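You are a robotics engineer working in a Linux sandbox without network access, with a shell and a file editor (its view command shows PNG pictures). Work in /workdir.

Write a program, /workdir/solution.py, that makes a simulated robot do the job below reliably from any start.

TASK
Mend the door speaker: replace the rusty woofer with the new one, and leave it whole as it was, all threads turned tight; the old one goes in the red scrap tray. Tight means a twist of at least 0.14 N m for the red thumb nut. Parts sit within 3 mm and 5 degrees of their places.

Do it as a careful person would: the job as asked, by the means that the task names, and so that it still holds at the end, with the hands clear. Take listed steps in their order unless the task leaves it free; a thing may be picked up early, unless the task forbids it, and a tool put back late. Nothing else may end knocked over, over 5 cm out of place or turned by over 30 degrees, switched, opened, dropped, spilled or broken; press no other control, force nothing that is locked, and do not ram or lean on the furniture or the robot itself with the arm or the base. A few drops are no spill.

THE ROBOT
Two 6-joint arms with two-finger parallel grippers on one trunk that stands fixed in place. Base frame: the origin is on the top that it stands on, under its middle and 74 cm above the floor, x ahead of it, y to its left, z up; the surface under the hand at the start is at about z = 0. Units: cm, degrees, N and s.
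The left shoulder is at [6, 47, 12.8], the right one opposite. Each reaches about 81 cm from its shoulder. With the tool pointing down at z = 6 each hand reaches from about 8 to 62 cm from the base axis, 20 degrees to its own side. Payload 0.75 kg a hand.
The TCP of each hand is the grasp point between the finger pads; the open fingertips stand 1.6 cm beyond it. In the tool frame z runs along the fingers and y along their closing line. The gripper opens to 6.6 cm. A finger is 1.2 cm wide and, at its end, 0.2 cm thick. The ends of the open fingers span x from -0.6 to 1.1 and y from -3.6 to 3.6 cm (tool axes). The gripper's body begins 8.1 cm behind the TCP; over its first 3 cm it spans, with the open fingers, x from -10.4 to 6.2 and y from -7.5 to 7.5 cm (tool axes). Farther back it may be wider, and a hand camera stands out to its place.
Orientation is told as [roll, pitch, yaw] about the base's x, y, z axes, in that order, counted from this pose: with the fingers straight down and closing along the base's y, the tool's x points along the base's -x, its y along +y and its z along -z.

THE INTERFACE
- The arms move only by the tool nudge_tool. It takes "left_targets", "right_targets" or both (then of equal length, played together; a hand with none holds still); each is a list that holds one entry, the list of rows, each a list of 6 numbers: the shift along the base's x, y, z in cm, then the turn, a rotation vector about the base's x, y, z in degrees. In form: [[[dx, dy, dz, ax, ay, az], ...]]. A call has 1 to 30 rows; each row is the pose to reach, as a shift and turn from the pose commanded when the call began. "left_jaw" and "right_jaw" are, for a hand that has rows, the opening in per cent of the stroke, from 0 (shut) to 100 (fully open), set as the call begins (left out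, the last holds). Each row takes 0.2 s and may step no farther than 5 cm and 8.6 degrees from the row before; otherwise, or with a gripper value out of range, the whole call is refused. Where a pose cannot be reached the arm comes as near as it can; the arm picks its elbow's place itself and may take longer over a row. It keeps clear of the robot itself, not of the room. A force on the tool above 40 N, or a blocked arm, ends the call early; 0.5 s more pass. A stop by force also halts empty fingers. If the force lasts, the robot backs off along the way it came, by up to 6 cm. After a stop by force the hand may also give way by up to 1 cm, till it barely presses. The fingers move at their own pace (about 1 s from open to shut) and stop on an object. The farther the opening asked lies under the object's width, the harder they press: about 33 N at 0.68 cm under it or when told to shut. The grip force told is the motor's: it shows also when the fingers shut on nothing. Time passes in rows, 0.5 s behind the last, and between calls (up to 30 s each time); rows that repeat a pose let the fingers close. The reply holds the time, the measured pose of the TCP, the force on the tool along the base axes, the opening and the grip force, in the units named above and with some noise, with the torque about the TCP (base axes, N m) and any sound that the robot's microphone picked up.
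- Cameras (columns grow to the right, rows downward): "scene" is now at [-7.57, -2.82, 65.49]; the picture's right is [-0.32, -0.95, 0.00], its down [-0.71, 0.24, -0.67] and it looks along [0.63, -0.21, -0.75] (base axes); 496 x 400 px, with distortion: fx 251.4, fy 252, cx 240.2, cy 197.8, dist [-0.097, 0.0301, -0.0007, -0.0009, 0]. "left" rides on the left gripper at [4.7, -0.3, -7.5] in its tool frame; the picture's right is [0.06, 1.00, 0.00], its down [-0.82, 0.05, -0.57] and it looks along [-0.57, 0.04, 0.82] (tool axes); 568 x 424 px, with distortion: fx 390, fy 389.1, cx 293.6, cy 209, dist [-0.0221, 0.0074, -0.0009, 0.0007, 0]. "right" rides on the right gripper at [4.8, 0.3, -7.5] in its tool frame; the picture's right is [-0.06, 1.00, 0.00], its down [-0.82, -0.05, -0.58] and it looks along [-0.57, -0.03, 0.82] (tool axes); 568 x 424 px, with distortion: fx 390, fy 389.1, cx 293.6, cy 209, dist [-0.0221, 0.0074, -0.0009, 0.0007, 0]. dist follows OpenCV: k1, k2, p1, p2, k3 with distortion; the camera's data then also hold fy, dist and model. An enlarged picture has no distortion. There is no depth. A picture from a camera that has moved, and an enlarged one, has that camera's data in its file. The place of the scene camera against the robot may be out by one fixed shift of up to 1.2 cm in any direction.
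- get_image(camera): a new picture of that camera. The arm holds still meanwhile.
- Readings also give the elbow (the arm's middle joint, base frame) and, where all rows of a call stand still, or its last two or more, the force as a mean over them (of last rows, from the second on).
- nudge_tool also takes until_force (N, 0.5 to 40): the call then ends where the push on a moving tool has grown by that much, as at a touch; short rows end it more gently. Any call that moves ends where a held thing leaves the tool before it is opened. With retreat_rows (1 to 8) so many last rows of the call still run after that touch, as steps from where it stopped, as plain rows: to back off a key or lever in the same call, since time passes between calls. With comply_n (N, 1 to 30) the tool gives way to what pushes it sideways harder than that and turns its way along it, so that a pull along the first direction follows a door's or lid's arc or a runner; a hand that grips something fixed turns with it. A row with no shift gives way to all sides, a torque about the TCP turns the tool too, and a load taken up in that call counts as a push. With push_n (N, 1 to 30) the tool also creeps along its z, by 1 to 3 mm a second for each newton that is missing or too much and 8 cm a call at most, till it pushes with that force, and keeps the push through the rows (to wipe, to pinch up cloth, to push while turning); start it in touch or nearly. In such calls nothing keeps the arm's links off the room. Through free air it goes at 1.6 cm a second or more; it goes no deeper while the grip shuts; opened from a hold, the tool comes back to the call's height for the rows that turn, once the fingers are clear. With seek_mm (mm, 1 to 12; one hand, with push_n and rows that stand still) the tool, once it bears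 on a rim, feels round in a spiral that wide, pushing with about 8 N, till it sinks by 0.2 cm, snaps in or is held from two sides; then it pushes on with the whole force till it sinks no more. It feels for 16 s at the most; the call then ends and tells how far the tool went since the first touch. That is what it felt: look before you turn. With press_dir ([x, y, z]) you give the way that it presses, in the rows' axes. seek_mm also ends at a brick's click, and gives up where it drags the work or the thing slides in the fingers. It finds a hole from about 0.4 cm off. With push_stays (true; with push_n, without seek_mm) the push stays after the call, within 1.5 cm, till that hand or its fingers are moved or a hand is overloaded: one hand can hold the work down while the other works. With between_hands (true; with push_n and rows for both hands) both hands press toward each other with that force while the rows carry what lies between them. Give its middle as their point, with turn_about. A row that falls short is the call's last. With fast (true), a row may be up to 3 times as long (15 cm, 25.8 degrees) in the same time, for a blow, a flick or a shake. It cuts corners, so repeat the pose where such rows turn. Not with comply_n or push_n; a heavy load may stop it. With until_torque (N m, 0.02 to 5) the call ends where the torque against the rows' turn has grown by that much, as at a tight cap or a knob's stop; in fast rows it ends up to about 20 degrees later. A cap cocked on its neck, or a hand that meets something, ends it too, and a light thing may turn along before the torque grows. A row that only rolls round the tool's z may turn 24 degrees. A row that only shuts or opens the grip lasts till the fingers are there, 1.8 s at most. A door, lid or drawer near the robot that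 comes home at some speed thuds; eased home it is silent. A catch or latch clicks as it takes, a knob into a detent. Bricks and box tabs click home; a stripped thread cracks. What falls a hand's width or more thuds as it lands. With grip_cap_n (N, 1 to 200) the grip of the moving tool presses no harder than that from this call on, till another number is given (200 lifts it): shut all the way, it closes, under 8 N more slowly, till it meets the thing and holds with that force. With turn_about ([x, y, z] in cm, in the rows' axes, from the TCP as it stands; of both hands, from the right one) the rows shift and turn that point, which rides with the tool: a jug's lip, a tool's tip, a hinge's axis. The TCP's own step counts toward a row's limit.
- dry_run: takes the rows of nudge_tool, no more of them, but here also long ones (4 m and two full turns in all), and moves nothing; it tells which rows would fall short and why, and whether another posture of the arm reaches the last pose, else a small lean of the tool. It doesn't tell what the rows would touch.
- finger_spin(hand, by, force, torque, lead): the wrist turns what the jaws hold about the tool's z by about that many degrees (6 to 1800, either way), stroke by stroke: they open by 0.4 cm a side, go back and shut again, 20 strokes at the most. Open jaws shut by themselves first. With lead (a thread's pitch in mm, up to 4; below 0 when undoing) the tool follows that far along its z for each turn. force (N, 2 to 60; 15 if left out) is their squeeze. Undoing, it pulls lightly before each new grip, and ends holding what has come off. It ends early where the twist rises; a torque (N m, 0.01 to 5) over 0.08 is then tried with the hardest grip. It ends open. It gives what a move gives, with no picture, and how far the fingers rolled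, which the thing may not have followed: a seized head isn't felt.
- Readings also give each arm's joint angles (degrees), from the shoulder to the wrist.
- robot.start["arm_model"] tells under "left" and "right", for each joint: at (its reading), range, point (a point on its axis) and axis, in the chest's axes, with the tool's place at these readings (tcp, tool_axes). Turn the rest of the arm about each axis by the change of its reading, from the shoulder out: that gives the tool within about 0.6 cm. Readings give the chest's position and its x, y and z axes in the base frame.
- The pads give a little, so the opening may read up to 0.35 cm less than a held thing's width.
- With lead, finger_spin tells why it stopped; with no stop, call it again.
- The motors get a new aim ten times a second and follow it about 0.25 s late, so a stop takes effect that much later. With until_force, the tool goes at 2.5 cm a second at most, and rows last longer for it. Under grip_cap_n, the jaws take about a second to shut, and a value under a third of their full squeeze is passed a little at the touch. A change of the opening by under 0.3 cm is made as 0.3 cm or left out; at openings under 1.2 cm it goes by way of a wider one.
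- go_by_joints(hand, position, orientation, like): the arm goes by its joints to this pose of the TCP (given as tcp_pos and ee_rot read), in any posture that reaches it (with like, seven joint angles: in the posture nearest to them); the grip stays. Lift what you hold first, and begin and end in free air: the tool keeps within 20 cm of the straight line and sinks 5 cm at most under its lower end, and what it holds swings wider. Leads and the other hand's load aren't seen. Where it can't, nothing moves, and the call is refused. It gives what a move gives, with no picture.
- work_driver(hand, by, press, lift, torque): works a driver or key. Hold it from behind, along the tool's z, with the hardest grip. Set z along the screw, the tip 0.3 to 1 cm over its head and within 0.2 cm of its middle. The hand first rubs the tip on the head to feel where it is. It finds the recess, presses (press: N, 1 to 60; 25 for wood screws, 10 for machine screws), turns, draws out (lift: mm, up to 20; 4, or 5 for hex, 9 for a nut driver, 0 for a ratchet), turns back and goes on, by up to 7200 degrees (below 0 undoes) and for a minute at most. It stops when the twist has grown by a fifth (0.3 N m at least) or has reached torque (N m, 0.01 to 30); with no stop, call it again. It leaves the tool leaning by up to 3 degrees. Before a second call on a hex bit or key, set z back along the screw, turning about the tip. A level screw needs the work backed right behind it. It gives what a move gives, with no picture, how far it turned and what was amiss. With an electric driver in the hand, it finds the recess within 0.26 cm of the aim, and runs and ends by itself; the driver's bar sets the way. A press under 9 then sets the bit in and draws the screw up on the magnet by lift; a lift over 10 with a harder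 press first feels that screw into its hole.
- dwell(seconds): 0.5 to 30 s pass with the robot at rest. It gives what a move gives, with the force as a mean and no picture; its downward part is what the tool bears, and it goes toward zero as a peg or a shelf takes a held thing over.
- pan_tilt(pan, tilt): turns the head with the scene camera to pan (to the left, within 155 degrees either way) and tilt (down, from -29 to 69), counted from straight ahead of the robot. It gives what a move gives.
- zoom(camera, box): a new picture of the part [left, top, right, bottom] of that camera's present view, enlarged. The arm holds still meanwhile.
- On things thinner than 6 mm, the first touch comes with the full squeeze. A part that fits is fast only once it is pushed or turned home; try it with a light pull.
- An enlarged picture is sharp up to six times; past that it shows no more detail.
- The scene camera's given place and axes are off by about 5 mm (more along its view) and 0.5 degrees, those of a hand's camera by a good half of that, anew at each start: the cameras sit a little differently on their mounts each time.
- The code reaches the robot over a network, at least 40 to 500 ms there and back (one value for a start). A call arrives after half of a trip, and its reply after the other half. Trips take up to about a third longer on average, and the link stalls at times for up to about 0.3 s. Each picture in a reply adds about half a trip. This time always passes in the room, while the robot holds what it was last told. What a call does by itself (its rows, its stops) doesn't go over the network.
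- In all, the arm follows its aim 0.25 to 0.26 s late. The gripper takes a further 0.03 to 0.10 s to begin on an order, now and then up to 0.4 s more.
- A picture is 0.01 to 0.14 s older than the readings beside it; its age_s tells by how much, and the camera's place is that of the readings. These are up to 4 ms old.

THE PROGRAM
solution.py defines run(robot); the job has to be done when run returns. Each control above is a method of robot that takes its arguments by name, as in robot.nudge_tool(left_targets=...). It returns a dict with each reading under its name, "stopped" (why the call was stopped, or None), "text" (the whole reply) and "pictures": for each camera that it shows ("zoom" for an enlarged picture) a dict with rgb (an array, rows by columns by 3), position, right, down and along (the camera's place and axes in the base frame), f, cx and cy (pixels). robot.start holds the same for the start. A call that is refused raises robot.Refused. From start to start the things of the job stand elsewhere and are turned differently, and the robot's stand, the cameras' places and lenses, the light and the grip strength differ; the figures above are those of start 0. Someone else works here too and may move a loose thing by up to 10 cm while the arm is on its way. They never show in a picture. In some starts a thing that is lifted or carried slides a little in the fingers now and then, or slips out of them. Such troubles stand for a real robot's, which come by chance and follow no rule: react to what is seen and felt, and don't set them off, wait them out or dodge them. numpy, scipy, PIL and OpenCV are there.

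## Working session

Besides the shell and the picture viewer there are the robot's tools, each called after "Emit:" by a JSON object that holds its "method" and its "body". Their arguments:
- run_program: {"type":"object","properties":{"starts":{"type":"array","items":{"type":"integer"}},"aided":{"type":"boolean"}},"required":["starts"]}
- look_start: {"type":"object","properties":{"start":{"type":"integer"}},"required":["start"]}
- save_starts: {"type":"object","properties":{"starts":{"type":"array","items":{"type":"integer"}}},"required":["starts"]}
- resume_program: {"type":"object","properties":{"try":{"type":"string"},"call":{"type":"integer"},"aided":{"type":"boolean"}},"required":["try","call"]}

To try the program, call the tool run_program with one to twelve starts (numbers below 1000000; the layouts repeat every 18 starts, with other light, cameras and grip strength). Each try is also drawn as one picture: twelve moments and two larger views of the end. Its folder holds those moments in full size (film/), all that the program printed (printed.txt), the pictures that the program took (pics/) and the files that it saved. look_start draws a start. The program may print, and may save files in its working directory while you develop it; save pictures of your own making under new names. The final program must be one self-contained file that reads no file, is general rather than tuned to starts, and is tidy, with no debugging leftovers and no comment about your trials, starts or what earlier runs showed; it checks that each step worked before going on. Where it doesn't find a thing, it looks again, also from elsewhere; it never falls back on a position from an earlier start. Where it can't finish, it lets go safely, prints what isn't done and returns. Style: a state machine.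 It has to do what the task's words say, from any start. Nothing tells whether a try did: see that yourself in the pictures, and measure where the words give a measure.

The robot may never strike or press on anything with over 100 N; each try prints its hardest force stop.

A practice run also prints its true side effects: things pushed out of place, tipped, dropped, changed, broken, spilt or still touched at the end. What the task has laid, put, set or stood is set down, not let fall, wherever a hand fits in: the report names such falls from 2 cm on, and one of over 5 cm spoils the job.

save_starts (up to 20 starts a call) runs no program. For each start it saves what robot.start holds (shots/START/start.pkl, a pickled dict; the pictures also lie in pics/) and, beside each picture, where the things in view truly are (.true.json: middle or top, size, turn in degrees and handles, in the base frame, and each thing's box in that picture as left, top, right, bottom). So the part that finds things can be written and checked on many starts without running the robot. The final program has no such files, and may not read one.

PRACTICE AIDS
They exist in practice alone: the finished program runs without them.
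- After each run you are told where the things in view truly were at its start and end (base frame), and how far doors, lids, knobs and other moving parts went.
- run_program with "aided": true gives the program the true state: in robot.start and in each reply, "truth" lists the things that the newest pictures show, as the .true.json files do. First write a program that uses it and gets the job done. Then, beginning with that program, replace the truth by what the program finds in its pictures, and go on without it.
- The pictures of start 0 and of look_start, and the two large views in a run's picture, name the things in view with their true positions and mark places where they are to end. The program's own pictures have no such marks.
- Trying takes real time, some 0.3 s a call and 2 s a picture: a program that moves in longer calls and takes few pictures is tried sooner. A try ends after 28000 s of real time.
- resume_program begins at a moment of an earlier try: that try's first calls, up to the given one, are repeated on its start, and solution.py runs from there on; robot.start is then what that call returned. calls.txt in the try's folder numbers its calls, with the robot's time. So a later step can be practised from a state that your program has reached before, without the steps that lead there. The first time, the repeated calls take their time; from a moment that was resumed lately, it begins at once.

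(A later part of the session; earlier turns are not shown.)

```bash
cd /workdir && wc -l src/*.py dev/*.py && cat src/a_geometry.py src/b_shapes.py
```

```text
   71 src/a_geometry.py
  104 src/b_shapes.py
  151 src/c_vision.py
  131 src/d_arm.py
  199 src/e_belief.py
  140 src/f_job.py
   10 dev/build.py
    3 dev/core.py
   20 dev/dbg.py
   34 dev/e1.py
   17 dev/e2.py
   17 dev/e3.py
   25 dev/e4.py
   11 dev/e5.py
   24 dev/e6.py
   21 dev/e7.py
    8 dev/ed.py
    8 dev/g1.py
   56 dev/g2.py
   14 dev/g3.py
   41 dev/g4.py
   20 dev/g5.py
   31 dev/g6.py
   20 dev/g7.py
   54 dev/geo.py
   57 dev/gfit.py
   20 dev/mont.py
   11 dev/ov.py
   18 dev/plot.py
   16 dev/s1.py
   24 dev/s2.py
   19 dev/t1.py
  160 dev/vis.py
   69 dev/wrap.py
   10 dev/x1.py
   13 dev/x2.py
   58 dev/xlib.py
 1705 total
"""Mend the door speaker.

Cover off, thumb nuts off, rusty woofer into the tray, new woofer onto the studs,
nuts on and tight, cover back on.  The parts are found by laying edge models over the
pictures; one Kalman filter holds their poses together with the errors of the cameras
and of the arms' joints.  Lengths are in cm, angles in degrees.
"""
from collections import Counter, namedtuple

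import cv2
import numpy as np
from numpy.linalg import inv, norm, solve
from scipy.spatial.transform import Rotation


# ---------------------------------------------------------------- poses

def turn(vector):
    return cv2.Rodrigues(np.radians(np.array(vector, float)))[0]


def turn_of(R):
    return Rotation.from_matrix(R).as_rotvec(degrees=True)


def frame(position=(0, 0, 0), R=np.eye(3)):
    T = np.eye(4)
    T[:3, :3], T[:3, 3] = R, position
    return T


def flat(x, y, z, yaw=0):
    return frame((x, y, z), turn((0, 0, yaw)))


def yaw_of(T):
    return np.degrees(np.arctan2(T[1, 0], T[0, 0]))


def tilt_of(T):
    return np.degrees(np.arccos(np.clip(T[2, 2], -1, 1)))


def raised(T, height):
    return flat(0, 0, height) @ T


def twist(change):
    return frame(change[:3], turn(change[3:]))


def gap(goal, T):
    """Shift and turn from T to goal, along the axes that both are given in."""
    return np.r_[goal[:3, 3] - T[:3, 3], turn_of(goal[:3, :3] @ T[:3, :3].T)]


def put(T, points):
    return np.asarray(points) @ T[:3, :3].T + T[:3, 3]


def unit(v):
    return v / np.maximum(norm(v, axis=-1, keepdims=True), 1e-9)


def adjoint(T):
    """Carries a small shift and turn from the frame T into the frame that T is given in."""
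    R = T[:3, :3]
    return np.block([[R, np.radians(np.cross(T[:3, 3], R.T).T)], [0 * R, R]])


DOWN = frame(R=np.diag([-1.0, 1.0, -1.0]))


# ---------------------------------------------------------------- shapes

def box(length, width, x=0, y=0):
    return np.array([[1, -1], [1, 1], [-1, 1], [-1, -1]]) * (length / 2, width / 2) + (x, y)


def disc(radius, x=0, y=0, n=40):
    t = np.arange(n) * 2 * np.pi / n
    return np.c_[np.cos(t), np.sin(t)] * radius * (1 + (np.pi / n) ** 2 / 3) + (x, y)


# How the tone changes on crossing an edge outwards: weights on the steps in
# brightness and in redness, and on their sizes where the sign is unknown.
PLAIN = (0, 0, 0, 0)
DARK = (1.3, 0, 0, 0)
SHADE = (-2, 0, 0, 0)
WOOD = (-0.7, -1.7, 0, 0)
RED = (0, -2, 0, 0)
RUBBER = (0.7, 1.8, 0, 0)
GREY = (0, 0, 0.5, 3.5)
COOL = (0, 2.2, 0, 0)
STEEL = (0.8, 0, 0.3, 3.5)
RUST = (1, -1.5, 0, 0)
HOLE = (0, 0, 1.5, 3)


class Solid:
    """A convex prism or frustum, with sample points along the edges that can be seen."""

    def __init__(self, low, z0, z1, outline=PLAIN, crease=PLAIN, high=None, spacing=0.3):
        A = np.c_[low, np.full(len(low), z0)]
        B = np.c_[low if high is None else high, np.full(len(low), z1)]
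        side, up = unit(np.cross(np.roll(A, -1, 0) - A, B - A)), np.array([0, 0, 1.0])
        self.corners = np.vstack([A, B])
        self.normals = np.vstack([side, up, -up])
        self.levels = np.r_[(side * A).sum(1), z1, -z0]
        rows = []
        for i in range(len(A) if any(outline + crease) else 0):
            j = (i + 1) % len(A)
            for a, b, one, other, inner in ((B[i], B[j], up, side[i], crease),
                                            (A[i], A[j], -up, side[i], PLAIN),
                                            (A[i], B[i], side[i - 1], side[i], PLAIN)):
                n = round(norm(b - a) / spacing + 0.3)
                rows += [np.r_[a + (k + 0.5) / n * (b - a), unit(b - a), one, other, outline, inner]
                         for k in range(n)]
        self.samples = np.array(rows).reshape(-1, 20)

    def hides(self, eye, points):
        rate = (points - eye) @ self.normals.T
        t = (self.levels - 0.03 - self.normals @ eye) / np.where(rate == 0, 1e-9, rate)
        return np.where(rate < 0, t, 0).max(1).clip(0) < np.where(rate >= 0, t, 1).min(1).clip(None, 1)


BOTH = (1, -1)
STUD = 6.8                # from the baffle's middle
BAFFLE_TOP = 3.1
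FLANGE = 0.3
BOARD_TOP = 1.2
FINGERTIP = 1.6           # beyond the TCP


def woofer(rim, cap):
    return [Solid(disc(5.9, n=72), 0, FLANGE, rim),
            Solid(disc(5.0, n=20), FLANGE, 2.95, high=disc(2.2, n=20)),
            Solid(disc(2.75), 3.25, 4.7), cap]


def finger(k):
    blade = Solid(box(3.21, 1.546, 0.072, k * 1.159), -2.4, FINGERTIP, DARK,
                  high=box(1.0, 0.167, 0.383, k * 0.083), spacing=0.1)
    x, z = blade.samples[:, 0], blade.samples[:, 2]
    blade.samples = blade.samples[(z > -1) | ((x < 0) & (z > -2.39))]
    return [blade]


def finger_hull(k):
    return [Solid(box(4.4, 2.9, 0.5, k * 1.3), -2.4, 1.75, high=box(1.5, 0.5, 0.5, k * 0.1)),
            Solid(box(5.6, 6, 0.15, k * 2.9), -8, -1.7)]


NUT = [Solid(disc(1.08, n=32), 1.46, 2.45, RED, SHADE, spacing=0.2),
       Solid(disc(0.6, n=16), 0, 1.46),
       Solid(disc(0.26, n=12), 2.449, 2.451, DARK, spacing=0.15)]
SHAPES = {
    'board': [Solid(box(69.8, 27.8), BOARD_TOP - 0.02, BOARD_TOP, COOL, spacing=0.6)],
    'tray': [Solid(box(18.55, 18.55), 0, 2.62, RED, high=box(19, 19), spacing=0.5)],
    'baffle': [Solid(box(21, 16), 1.5, BAFFLE_TOP, WOOD, SHADE)]
              + [Solid(box(2.4, 16, k * 9.3), 0, 1.5) for k in BOTH]
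              + [Solid(box(17.43, 0.25, 0, k * 6.465), BAFFLE_TOP, 3.75, RUBBER) for k in BOTH]
              + [Solid(box(0.25, 13.18, k * 8.59), BAFFLE_TOP, 3.75, RUBBER) for k in BOTH],
    'cover': [Solid(box(18.12, 13.9), 0, 5.8, GREY, SHADE), Solid(box(5.88, 1.33), 5.8, 7.47, DARK)],
    'rusty woofer': woofer(RUST, Solid(disc(2.58), 4.78, 4.8, WOOD)),
    'new woofer': woofer(STEEL, Solid(disc(1.97), 4.83, 4.85, RUBBER, spacing=0.15))
                  + [Solid(disc(0.95, k * STUD, n=24), 0, FLANGE, STEEL, spacing=0.14) for k in BOTH]
                  + [Solid(box(0.8, 1.2, k * 5.9), -0.05, FLANGE + 0.05) for k in BOTH]
                  + [Solid(disc(0.31, k * STUD, n=12), 0.299, 0.301, HOLE, spacing=0.15) for k in BOTH],
    'right nut': NUT,
    'left nut': NUT,
}
FINGERS = {k: finger(k) for k in BOTH}
FINGER_HULLS = {k: finger_hull(k) for k in BOTH}
WRIST_HULL = [Solid(box(12, 15), -24, -8.1)]
```

```bash
cd /workdir && cat src/c_vision.py src/d_arm.py
```

```text
# ---------------------------------------------------------------- pictures

def tone(rgb):
    level = np.log(rgb + 8.0)
    return np.stack([level.mean(-1), level[..., 0] - level[..., 1]], -1)


def likeness(change, step):
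    """How well a change of tone across an edge matches the expected one; 1 is a clear edge."""
    return (np.concatenate([change, np.abs(change)], -1) * step).sum(-1).clip(0, 1)


def hidden(parts, points):
    out = np.zeros(len(points), bool)
    for shape, T in parts:
        back = inv(T)
        local = put(back, points)
        for solid in shape:
            out |= solid.hides(back[:3, 3], local)
    return out


RANDOM = np.random.default_rng(0)
Fit = namedtuple('Fit', 'change weight pull hits seen share')


class View:
    """One picture. Parts are given to it as (shape, pose in the camera)."""

    def __init__(self, camera, picture):
        self.camera = camera
        self.rgb = picture['rgb'].astype(np.float32)
        self.soft = cv2.GaussianBlur(self.rgb, (0, 0), 0.7)
        self.size = np.array(self.rgb.shape[1::-1])
        axes = np.c_[picture['right'], picture['down'], picture['along']]
        self.told = frame(picture['position'], Rotation.from_matrix(axes).as_matrix())
        self.focal = np.array([picture['f'], picture.get('fy', picture['f'])])
        self.centre = np.array([picture['cx'], picture['cy']])
        self.distortion = picture.get('dist', np.zeros(5))

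    def pixel(self, points):
        depth = np.maximum(points[..., 2], 0.1)
        x, y = points[..., 0] / depth, points[..., 1] / depth
        k1, k2, p1, p2, _ = self.distortion
        r = np.minimum(x * x + y * y, 2.5)
        gain = 1 + k1 * r + k2 * r * r
        return self.centre + self.focal * np.stack([x * gain + 2 * p1 * x * y + p2 * (r + 2 * x * x),
                                                    y * gain + p1 * (r + 2 * y * y) + 2 * p2 * x * y], -1)

    def shows(self, points):
        uv = self.pixel(points)
        return (points[..., 2] > 2) & (uv > 3).all(-1) & (uv < self.size - 4).all(-1)

    @staticmethod
    def sample(image, uv):
        uv = uv.astype(np.float32)
        return cv2.remap(image, uv[..., 0], uv[..., 1], cv2.INTER_LINEAR, borderMode=cv2.BORDER_REPLICATE)

    def edges(self, parts, others):
        """Visible edge points of the parts, their outward normals in the picture, and their steps."""
        rows = []
        for shape, T in parts:
            S = np.vstack([solid.samples for solid in shape])
            axes = (S[:, 3:12].reshape(-1, 3) @ T[:3, :3].T).reshape(-1, 9)
            rows.append(np.c_[put(T, S[:, :3]), axes, S[:, 12:]])
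        points, along, one, other, outer, inner = np.split(np.vstack(rows), [3, 6, 9, 12, 16], 1)
        sight = unit(points)
        a, b = (one * sight).sum(1, keepdims=True), (other * sight).sum(1, keepdims=True)
        outline = (a < 0) != (b < 0)
        step = outer * outline + inner * ((a < -0.08) & (b < -0.08))
        out = np.cross(sight, along)
        out *= np.sign((out * (other + one * outline)).sum(1, keepdims=True))
        keep = np.flatnonzero(step.any(1) & self.shows(points))
        keep = keep[~hidden(parts + others, points[keep])]
        points, uv = points[keep], self.pixel(points[keep])
        normal = unit(self.pixel(points + 0.01 * along[keep]) - uv)[:, ::-1] * (1, -1)
        normal *= np.sign((normal * (self.pixel(points + 0.01 * out[keep]) - uv)).sum(1, keepdims=True))
        return points, normal, step[keep]

    def seek(self, points, normal, step, reach):
        """The likeliest edges along each normal: their offsets in pixels, and how good they are."""
        offsets = np.arange(-int(reach) - 3, int(reach) + 4.0)
        line = self.pixel(points)[:, None] + offsets[:, None] * normal[:, None]
        aside = 1.2 * normal[:, None, ::-1] * (1, -1)
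        line = sum(self.sample(self.soft, line + k * aside) for k in (-1, 0, 1)) / 3
        tones = tone(line)
        good = likeness(tones[:, 5:-1] - tones[:, 1:-5], step[:, None])
        slope = norm(line[:, 3:-1] - line[:, 1:-3], axis=2)
        a, b, c = slope[:, :-2], slope[:, 1:-1], slope[:, 2:]
        good *= (b >= a) & (b > c) & (good > 0.25)
        peak = offsets[3:-3] + np.clip(0.5 * (a - c) / np.minimum(a - 2 * b + c, -1e-6), -0.5, 0.5)
        best = np.argsort(-good * np.exp(-0.3 * (peak / reach) ** 2), axis=1)[:, :4]
        return np.take_along_axis(peak, best, 1), np.take_along_axis(good, best, 1)

    def fit(self, parts, others, cov):
        """The change of the first part's pose, with prior cov, that lays all parts on their edges."""
        lead, prior = parts[0][1], inv(cov + 1e-6 * np.eye(6))
        change, reach, last = np.zeros(6), None, 0
        while last < 2:
            pose = lead @ twist(change)
            points, normal, step = self.edges([(s, pose @ inv(lead) @ T) for s, T in parts], others)
            if len(points) < 12:
                return Fit(change, np.zeros((6, 6)), np.zeros(6), 0, len(points), 0)
            local, uv = put(inv(pose), points), self.pixel(points)
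            J = np.stack([((self.pixel(put(pose @ twist(e), local)) - uv) * normal).sum(1)
                          for e in 1e-3 * np.eye(6)], 1) / 1e-3
            reach = np.clip(reach / 2.4 if reach else 3 * np.sqrt((J @ cov * J).sum(1).mean()), 3, 70)
            last += reach == 3
            offsets, good = self.seek(points, normal, step, reach)
            more = hunt(J, offsets, good, change, prior, reach) if reach > 5 else np.zeros(6)
            for scale in (2.5, 1.8, 1.3, 1.0, 0.8, 0.7):
                miss = (J @ more)[:, None] - offsets
                trust = 0.3 * good / (1 + (miss / scale) ** 2) ** 2
                miss, trust = miss[np.arange(len(J)), trust.argmax(1)], trust.max(1)
                weight = J.T @ (J * trust[:, None])
                pull = weight @ (change + more) - J.T @ (trust * miss)
                more = solve(weight + prior, pull) - change
            change = change + more
        hits = int(((np.abs(miss) < 1.2) & (trust > 0)).sum())
        return Fit(change, weight, pull, hits, len(J), hits / len(J))

    def sweep(self, parts, others, shifts, spacing):
        """How much of the parts' outline shows, blurred, under each of the shifts."""
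        points, normal, step = (a[::len(a) // 90 + 1] for a in self.edges(parts, []))
        if len(points) < 12:
            return np.zeros(len(shifts))
        blur = max(0.8, 0.35 * spacing * self.focal[0] / points[:, 2].mean())
        tones = tone(cv2.GaussianBlur(self.rgb, (0, 0), blur))
        moved = points + shifts[:, None]
        uv = self.pixel(moved)
        change = self.sample(tones, uv + 1.8 * blur * normal) - self.sample(tones, uv - 1.8 * blur * normal)
        shown = self.shows(moved)
        return (likeness(change, step) * shown).sum(1) / np.maximum(shown.sum(1), 0.7 * len(points))


def hunt(J, offsets, good, change, prior, reach):
    """Random search, narrowing by steps, for the further change that lays most points on an edge."""
    some = RANDOM.permutation(len(J))[:250]
    J, offsets, good = (a[some].astype(np.float32) for a in (J, offsets, good))
    cov, centre = inv(prior + J.T @ J / len(J) / (reach / 2) ** 2), np.zeros(6)
    for width in np.geomspace(max(2, reach / 6), 1.3, 12, dtype=np.float32):
        tries = centre + RANDOM.standard_normal((300, 6)) @ np.linalg.cholesky(cov).T
        tries[0] = centre
        miss = (tries.astype(np.float32) @ J.T)[:, None] - offsets.T
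        score = (good.T / (1 + (miss / width) ** 2)).max(1).mean(1)
        score -= 0.002 * ((tries + change) @ prior * (tries + change)).sum(1)
        top = tries[np.argsort(-score)[:25]]
        cov, centre = 0.3 * cov + 0.7 * (top - centre).T @ (top - centre) / 25, top[:12].mean(0)
    return centre


# ---------------------------------------------------------------- arms

class Trouble(Exception):
    """A step cannot be done."""


class Arm:
    """One arm: its readings, its joint model with the estimated offsets, and its moves.

    Goals are true poses of the tool. A joint starts to move only when its command has
    crossed its friction band, so the command's lead over each joint is tracked and made up for.
    """
    JOINTS = [0, 1, 3, 4, 5, 6]
    BAND = np.array([0.08, 1.2, 0.27, 0.13, 0.15, 0.15])

    def __init__(self, robot, side):
        self.robot, self.side = robot, side
        self.hand = side + ' hand'
        model = robot.start['arm_model'][side]
        self.zero, self.limits, self.points, self.axes = (
            np.array(model[key])[self.JOINTS] for key in ('at', 'range', 'point', 'axis'))
        self.tip = frame(model['tcp'], Rotation.from_matrix(np.transpose(model['tool_axes'])).as_matrix())
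        self.chest = frame(robot.start['chest position'], np.transpose(robot.start['chest axes']))
        self.shoulder = put(self.chest, self.points[1])
        self.offsets, self.lead, self.play = np.zeros(6), np.zeros(6), np.eye(4)
        self.travel = 0.0
        self.q = self.read = None
        self.note(robot.start)

    def chain(self, q):
        """The tool's pose at these joint angles, and what a degree of each joint does to it."""
        T, screws = self.chest, []
        for point, axis, angle in zip(self.points, self.axes, q - self.zero):
            screws.append((put(T, point), T[:3, :3] @ axis))
            R = turn(axis * angle)
            T = T @ frame(point - R @ point, R)
        T = T @ self.tip
        points, axes = np.transpose(screws, (1, 0, 2))
        return T, np.vstack([np.radians(np.cross(axes, T[:3, 3] - points)).T, axes.T])

    def note(self, reply):
        side = self.side
        R = Rotation.from_euler('xyz', reply[side + '_ee_rot'], degrees=True).as_matrix()
        self.q = np.array(reply[side + '_joint angles'])[self.JOINTS]
        self.width = reply[side + '_grip_width']
        self.squeeze = reply[side + '_finger_force']
        self.force = np.array(reply[side + '_wrist_force'])
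        self.update(frame(reply[side + '_tcp_pos'], R) @ DOWN)

    def update(self, read):
        """Takes a new read pose; it is finer than the joint readings, so these are fitted to it."""
        T, J = self.chain(self.q)
        self.q = self.q + solve(J.T @ J + 1e-4 * np.eye(6), J.T @ gap(read, T))
        if self.read is not None:
            moved = gap(read, self.read)
            self.lead = self.lead - solve(J.T @ J + 1e-4 * np.eye(6), J.T @ moved)
            self.travel += norm(moved[:3]) + norm(moved[3:]) / 4
        self.read = read

    def tool(self):
        return self.chain(self.q + self.offsets)[0] @ self.play

    def joints_for(self, goal, margin=2):
        """The joint readings that put the tool at the goal, or None if it is out of reach."""
        q, goal = self.q + self.offsets, goal @ inv(self.play)
        for _ in range(40):
            T, J = self.chain(q)
            miss = gap(goal, T)
            if norm(miss) < 1e-3:
                q = (q - self.offsets + 180) % 360 - 180
                inside = (q > self.limits[:, 0] + margin) & (q < self.limits[:, 1] - margin)
                return q if inside.all() else None
            step = solve(J.T @ J + 1e-4 * np.eye(6), J.T @ miss)
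            q = q + step / max(1, np.abs(step).max() / 25)
        return None

    def call(self, control, **arguments):
        reply = getattr(self.robot, control)(**arguments)
        self.note(reply)
        return reply

    def nudge(self, rows, jaw=None, **options):
        options[self.side + '_targets'] = [np.array(rows, float).tolist()]
        if jaw is not None:
            options[self.side + '_jaw'] = float(np.clip(jaw / 0.066, 0, 100))
        return self.call('nudge_tool', **options)

    def drive(self, change, speed=12.0, rest=1, **options):
        """Changes the joints by so much, with the TCP on a straight line."""
        lead = self.lead.clip(-self.BAND, self.BAND)
        wanted = np.where(np.abs(change) > 0.03, np.sign(change) * self.BAND, 0.6 * lead)
        start, J = self.chain(self.q)
        whole = gap(self.chain(self.q + change)[0], start)
        n = int(np.clip(np.ceil(max(7.5 * norm(whole[:3]) / speed, np.abs(change).max() / 4.5)), 1, 30 - rest))
        rows = []
        for t in np.arange(1, n + 1) / n:
            t = t if n == 30 - rest else t * t * (3 - 2 * t)
            row = np.r_[t * whole[:3], gap(self.chain(self.q + t * change)[0], start)[3:]]
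            rows.append(row + J @ (wanted - lead))
        before = self.q
        reply = self.nudge(rows + rows[-1:] * rest, **options)
        self.lead = wanted + change - (self.q - before)
        return reply

    def move(self, goal, **options):
        q = self.joints_for(goal)
        if q is None:
            raise Trouble(f'the {self.side} arm cannot reach {goal[:3, 3].round(1)}')
        return self.drive(q - self.q, **options)

    def settle(self, goal, within=0.05, tries=8):
        """Creeps onto the goal. Shoulder and elbow stick most, so small errors are left to the wrist."""
        weights = np.array([20, 20, 6, 1, 1, 1])
        for _ in range(tries):
            miss = gap(goal, self.tool())
            if norm(miss[:3] * weights[:3]) < 20 * within and norm(miss[3:]) < 0.8:
                return True
            J, free = self.chain(self.q + self.offsets)[1], np.ones(6)
            change = solve(J, miss)
            for joint, least in ((1, 0.45), (2, 0.22)):
                if abs(change[joint]) < least:
                    free[joint] = 0
                    change = np.linalg.lstsq(J * free * weights[:, None], miss * weights, rcond=None)[0]
            self.drive(0.9 * change, speed=5)
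        return False

    def jaws(self, opening, **options):
        self.nudge(np.zeros((2, 6)), jaw=opening, **options)
        return self.width
```

```bash
cd /workdir && cat src/e_belief.py src/f_job.py
```

```text
# ---------------------------------------------------------------- where things are

def lying(shift, spin):
    """Doubt about a thing that stands on something level."""
    return np.array([shift, shift, 0.02, 0.05, 0.05, spin])


class Belief:
    """Cameras, hands and things as a tree of frames, with the joint covariance of their errors."""
    PLAY = np.array([0.06, 0.06, 0.06, 0.15, 0.15, 0.15])
    ENOUGH = 0.55            # share of a thing's edge points that must lie on edges

    def __init__(self, robot, arms):
        self.robot, self.arms = robot, arms
        self.joints = {side + ' joints': arm for side, arm in arms.items()}
        names = ['scene', *arms, *self.joints, *(arm.hand for arm in arms.values()), *SHAPES]
        self.slot = {name: slice(6 * i, 6 * i + 6) for i, name in enumerate(names)}
        self.cov = np.zeros((6 * len(names),) * 2)
        self.parent, self.rest = {}, {}
        told = {name: View(name, picture).told for name, picture in robot.start['pictures'].items()}
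        self.scene_told = told['scene']
        self.mounts = {side: inv(arm.read) @ told[side] for side, arm in arms.items()}
        self.place('scene', None, told['scene'], (0.7, 0.7, 0.9, 0.5, 0.5, 0.5))
        for side, arm in arms.items():
            self.place(side + ' joints', None, np.eye(4), (1.2, 1.2, 1.2, 3.5, 3.5, 4.5))
            self.place(arm.hand, side + ' joints', np.eye(4), self.PLAY)
            self.place(side, arm.hand, self.mounts[side], (0.2, 0.2, 0.45, 0.3, 0.3, 0.3))

    # The filter

    def place(self, name, parent, pose, doubt):
        """Starts a frame afresh at a pose in its parent."""
        self.parent[name], self.rest[name] = parent, pose
        self.cov[self.slot[name]] = self.cov[:, self.slot[name]] = 0
        self.loosen(name, doubt)

    def loosen(self, name, doubt):
        self.cov[self.slot[name], self.slot[name]] += np.diag(np.square(doubt))

    def pose(self, name):
        if name is None:
            return np.eye(4)
        if name in self.joints:
            return self.joints[name].chain(self.joints[name].q + self.joints[name].offsets)[0]
        return self.pose(self.parent[name]) @ self.rest[name]

    def sway(self, name):
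        """How each error in the filter moves a frame, as a twist about the base."""
        H = np.zeros((6, len(self.cov)))
        while name is not None:
            T = self.pose(name)
            if name in self.joints:
                arm = self.joints[name]
                H[:, self.slot[name]] = adjoint(frame(T[:3, 3])) @ arm.chain(arm.q + arm.offsets)[1]
            else:
                H[:, self.slot[name]] = adjoint(T)
            name = self.parent[name]
        return H

    def relative(self, name, other):
        return adjoint(inv(self.pose(name))) @ (self.sway(name) - self.sway(other))

    def absorb(self, H, fit, distance, rough=1):
        """Kalman update with a fit, whose weight is capped by what the shapes are true to."""
        floor = np.diag(np.r_[[0.015 + 0.0012 * distance] * 3, [0.12] * 3] ** 2) * rough ** 2
        gain = self.cov @ H.T @ inv(np.eye(6) + fit.weight @ (H @ self.cov @ H.T + floor))
        change = gain @ fit.pull
        self.cov -= gain @ fit.weight @ H @ self.cov
        self.cov = (self.cov + self.cov.T) / 2
        for name in self.rest:
            if name in self.joints:
                self.joints[name].offsets += change[self.slot[name]]
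            else:
                self.rest[name] = self.rest[name] @ twist(change[self.slot[name]])
        for arm in self.arms.values():
            arm.play = self.rest[arm.hand]

    def age(self, arm):
        """What the joint model does not explain of a hand's pose changes as the arm moves."""
        kept, slot = np.exp(-0.03 - arm.travel / 15), self.slot[arm.hand]
        self.rest[arm.hand] = arm.play = twist(kept * gap(arm.play, np.eye(4)))
        self.cov[slot] *= kept
        self.cov[:, slot] *= kept
        self.loosen(arm.hand, self.PLAY * np.sqrt(1 - kept ** 2))
        arm.travel = 0.0

    # Looking

    def picture(self, camera, name=None, half=None):
        """A picture; with a name, one enlarged to half cm on either side of that thing."""
        view = View(camera, self.robot.get_image(camera=camera)['pictures'][camera])
        if camera in self.arms:
            self.arms[camera].update(view.told @ inv(self.mounts[camera]))
        for arm in self.arms.values():
            self.age(arm)
        view.aim = np.eye(4)
        if name is None:
            return view
        spot = put(inv(self.pose(camera)), self.pose(name)[:3, 3])
        extent = view.size / 2 * np.clip(2 * half * view.focal[0] / spot[2] / view.size[0], 1 / 6, 1)
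        middle = view.pixel(spot).clip(extent, view.size - extent)
        corners = [int(v) for v in np.r_[middle - extent, middle + extent]]
        near = View(camera, self.robot.zoom(camera=camera, box=corners)['pictures']['zoom'])
        near.aim = inv(view.told) @ near.told
        return near

    def known(self):
        return [name for name in SHAPES if name in self.rest]

    def family(self, name):
        """A thing and those that sit fast on it."""
        return [name] + [n for n in self.known() if self.parent[n] == name]

    def parts(self, view, name, also=()):
        """What is fitted for a thing or a hand, and what may hide it, in the camera."""
        back, mine, others = inv(self.pose(view.camera) @ view.aim), [], []
        for arm in self.arms.values():
            T = back @ arm.tool()
            shapes, into = (FINGERS, mine) if name == arm.hand else (FINGER_HULLS, others)
            into += [(WRIST_HULL, T)] + [(shapes[k], T @ flat(0, k * arm.width / 2, 0)) for k in BOTH]
        family = list(dict.fromkeys([*self.family(name), *also])) if name in SHAPES else []
        mine += [(SHAPES[n], back @ self.pose(n)) for n in family]
        return mine, others + [(SHAPES[n], back @ self.pose(n)) for n in self.known() if n not in family]

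    def see(self, view, name, slack=None):
        """Fits a thing where it is believed to be and, with slack, also near there. True if it shows."""
        mine, others = self.parts(view, name)
        H = self.relative(name, view.camera)
        cov = H @ self.cov @ H.T
        fit = view.fit(mine, others, cov)
        if slack is not None and fit.share < 0.9:
            wide = view.fit(mine, others, cov + np.diag(np.square(slack)))
            if wide.share >= self.ENOUGH and wide.hits > 1.08 * fit.hits + 3:
                self.loosen(name, slack)
                fit = wide
        if fit.share >= self.ENOUGH:
            self.absorb(H, fit, norm(mine[0][1][:3, 3]))
        return fit.share >= self.ENOUGH

    def align(self, view):
        """Fits all things as one, for a camera whose place is still too vague to tell them apart."""
        mine, others = self.parts(view, 'baffle', self.known())
        H = self.relative('baffle', view.camera)
        fit = max((view.fit(mine, others, H @ self.cov @ H.T) for _ in range(3)), key=lambda fit: fit.hits)
        if fit.share >= self.ENOUGH:
            self.absorb(H, fit, norm(mine[0][1][:3, 3]), rough=5)
        return fit.share >= self.ENOUGH

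    def distance(self, name, points):
        """How far the points lie outside a thing's footprint, seen from above; negative inside."""
        local, corners = put(inv(self.pose(name)), points)[:, :2], SHAPES[name][0].corners[:, :2]
        if len(corners) > 8:
            return norm(local, axis=1) - size_of(name)
        outside = np.abs(local) - corners.max(0)
        return norm(outside.clip(0), axis=1) + outside.max(1).clip(None, 0)

    def floor(self, points, name):
        """The height of what a thing would stand on at these points."""
        height = np.zeros(len(points))
        for below, top in (('board', BOARD_TOP), ('tray', 0.4), ('baffle', BAFFLE_TOP)):
            if below == name:
                break
            if below in self.rest:
                height[self.distance(below, points) < 0] = self.pose(below)[2, 3] + top
        return height

    def search(self, view, name, centre, radius, stance=np.eye(4)):
        """Looks for a thing on any level surface within radius of centre. True if it is found."""
        before = self.parent.get(name), self.rest.get(name), self.cov.copy()
        size = max(np.abs(solid.corners[:, :2]).max() for solid in SHAPES[name])
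        spacing = np.clip(min(size / 7, radius / 8), 0.4, 2.5)
        line = np.arange(-radius, radius + 0.01, spacing)
        spots = np.array([(x, y, 0) for x in line for y in line if np.hypot(x, y) <= radius]) + (*centre[:2], 0)
        spots[:, 2] = self.floor(spots, name)
        yaws = np.linspace(0, 180, int(np.pi * size / spacing), endpoint=False) if size > 2 else [0]
        shifts = (spots - (*centre[:2], BOARD_TOP)) @ (self.pose(view.camera) @ view.aim)[:3, :3]
        scores, doubt = [], lying(spacing, 90 / len(yaws) if size > 2 else 0)
        for yaw in yaws:
            self.place(name, None, flat(*centre[:2], BOARD_TOP, yaw) @ stance, doubt)
            scores.append(view.sweep(*self.parts(view, name), shifts, spacing))
        scores, found = np.array(scores), []
        for _ in range(4):
            i, j = np.unravel_index(scores.argmax(), scores.shape)
            turned = np.abs((np.array(yaws) - yaws[i] + 90) % 180 - 90)
            scores[np.ix_(turned < 20, norm(spots - spots[j], axis=1) < 3 * spacing)] = 0
            self.place(name, None, flat(*spots[j], yaws[i]) @ stance, doubt)
            H = self.relative(name, view.camera)
            fit = view.fit(*self.parts(view, name), H @ self.cov @ H.T)
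            found.append((fit.hits * fit.share * (fit.share >= self.ENOUGH), self.rest[name]))
        score, pose = max(found, key=lambda pair: pair[0])
        self.place(name, None, pose, doubt)
        if score and self.see(view, name):
            return True
        self.parent[name], self.rest[name], self.cov = before
        if self.rest[name] is None:
            del self.rest[name]
        return False


# ---------------------------------------------------------------- the job

NUTS = ('right nut', 'left nut')
SEATS = {'cover': flat(0, 0, BAFFLE_TOP),
         'rusty woofer': flat(0, 0, BAFFLE_TOP),
         'new woofer': flat(0, 0, BAFFLE_TOP),
         'right nut': flat(STUD, 0, BAFFLE_TOP + FLANGE),
         'left nut': flat(-STUD, 0, BAFFLE_TOP + FLANGE)}
FIRM = np.zeros(6)
NUDGED = lying(0.6, 4)
SLIPPED = np.array([0.4, 0.1, 0.4, 4, 8, 4])

Grip = namedtuple('Grip', 'height opening width')


def grip_for(name):
    """Height of the TCP over the thing's foot, the opening to come with, and the width then held."""
    if name == 'cover':
        return Grip(7.7, 4.0, 1.45)
    return Grip(2.1, 3.8, 2.1) if name in NUTS else Grip(4.0, 6.6, 5.45)


class Job:
    def __init__(self, robot):
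        self.robot = robot
        self.left, self.right = Arm(robot, 'left'), Arm(robot, 'right')
        self.world = Belief(robot, {'left': self.left, 'right': self.right})
        self.pose = self.world.pose

    # Getting about

    def held(self, arm):
        return next((name for name in self.world.known() if self.world.parent[name] == arm.hand), None)

    def hop(self, arm, goal, **options):
        """Goes up, across and down, no higher than the things on the way ask for."""
        here, load = arm.tool(), self.held(arm)
        hang, width = (FINGERTIP, 5.0) if load is None else (grip_for(load).height, size_of(load) + 2.5)
        way = np.linspace(here[:3, 3], goal[:3, 3], 25)
        tops = [top_of(name, self.pose(name)) for name in self.world.known()
                if name != load and self.world.distance(name, way).min() < max(width, 5)]
        height = max([0] + tops) + hang + 1.8
        if norm(way[-1, :2] - way[0, :2]) > 1.5 or norm(gap(goal, here)[3:]) > 10:
            if here[2, 3] < height - 0.5:
                arm.move(raised(here, height - here[2, 3]))
            if goal[2, 3] < height - 0.5:
                arm.move(raised(goal, height - goal[2, 3]), **options)
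        arm.move(goal, **options)

    def retire(self, arm):
        """Takes an arm aside, where it hides nothing."""
        x, y, z = arm.shoulder
        self.hop(arm, flat(x + 21, y - 5 * np.sign(y), z + 16) @ DOWN, speed=18)

    def vantage(self, arm, point, yaw, height):
        """An upright tool pose, within reach, from which the hand's camera looks at the point."""
        goal = flat(*point, yaw) @ flat(4.75 - 0.6 * (height + 7.5), 0, height) @ DOWN
        while norm(goal[:2, 3] - arm.shoulder[:2]) > 30 and arm.joints_for(goal, 12) is None:
            goal[:2, 3] += unit(arm.shoulder[:2] - goal[:2, 3])
        return goal

    def look(self, arm, *names):
        """Takes a picture with the hand's camera; True if the first of the things shows."""
        view = self.world.picture(arm.side)
        return [self.world.see(view, name, SLIPPED if name == self.held(arm) else NUDGED) for name in names][0]

    # States

    def survey(self):
        world = self.world
        self.retire(self.left)
        self.retire(self.right)
        if not world.search(world.picture('scene'), 'board', (33, -10), 22):
            raise Trouble('the work board is not to be seen')
        view, middle = world.picture('scene', 'board', 44), self.pose('board')[:3, 3]
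        world.see(view, 'board')
        world.place('baffle', None, np.eye(4), FIRM)
        world.place('cover', 'baffle', SEATS['cover'], FIRM)
        for name in ('baffle', 'tray', 'new woofer'):
            if not world.search(view, name, middle, 40):
                raise Trouble(f'the {name} is not to be seen')
        if self.pose('baffle')[1, 0] > 0:
            world.place('baffle', None, self.pose('baffle') @ flat(0, 0, 0, 180), NUDGED)
        world.see(world.picture('scene', 'baffle', 17), 'baffle', NUDGED)
        world.search(world.picture('scene', 'new woofer', 12), 'new woofer', self.pose('new woofer')[:3, 3], 1.3)
        for name in ('rusty woofer', *NUTS):
            world.place(name, 'baffle', SEATS[name], FIRM)
        return 'calibrate'

    def calibrate(self):
        """Learns from the fingers where each hand's camera sits, and from the speaker how each arm is off."""
        world = self.world
        for arm, shift, stops in ((self.left, -8, ((-75, 24), (-100, 18))),
                                  (self.right, 0, ((0, 24), (60, 20), (-90, 18)))):
            for opening in (3.6, 6.6):
                arm.jaws(opening)
                world.see(world.picture(arm.side), arm.hand)
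            aligned = False
            for yaw, height in stops:
                self.hop(arm, self.vantage(arm, put(self.pose('baffle'), (shift, 0, 4)), yaw, height), speed=15)
                view = world.picture(arm.side)
                aligned = aligned or world.align(view)
                for name in ('baffle', 'board', 'new woofer') if aligned else ():
                    world.see(view, name)
            if not aligned:
                raise Trouble(f'the {arm.side} hand does not see the speaker')
        return 'uncover'

    def ledge(self):
        """The left hand's pose with its shut fingertips on the baffle's left ledge, leaning outwards."""
        return self.pose('baffle') @ frame((-9.85, 0, BAFFLE_TOP), turn((0, -30, 0)) @ turn((0, 0, 180))) \
            @ DOWN @ flat(-0.38, 0, -FINGERTIP)

    def uncover(self):
        world, left, right = self.world, self.left, self.right
        left.move(self.ledge() @ flat(0, 0, -10), jaw=6.6)
        left.move(self.ledge() @ flat(0, 0, -4))
        self.look(left, 'baffle')
        left.move(self.ledge() @ flat(0, 0, -1.5), jaw=0, speed=5, rest=4)
        left.settle(self.ledge() @ flat(0, 0, -1.2), 0.1)
        grip = flat(-1.0, 0, grip_for('cover').height) @ DOWN
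        self.hop(right, raised(self.pose('cover') @ grip, 4), jaw=4)
        self.look(right, 'baffle')
        right.move(raised(self.pose('cover') @ grip, 0.3), speed=5)
        right.settle(self.pose('cover') @ grip, 0.08)
        left.move(self.ledge(), speed=3)
        left.nudge(np.zeros((13, 6)), push_n=20, push_stays=True, press_dir=[0, 0, -1])
        self.look(right, 'baffle')
        right.jaws(0)
        return 'pull'


def size_of(name):
    return max(norm(solid.corners[:, :2], axis=1).max() for solid in SHAPES[name])


def top_of(name, T):
    return max(put(T, solid.corners)[:, 2].max() for solid in SHAPES[name])
```

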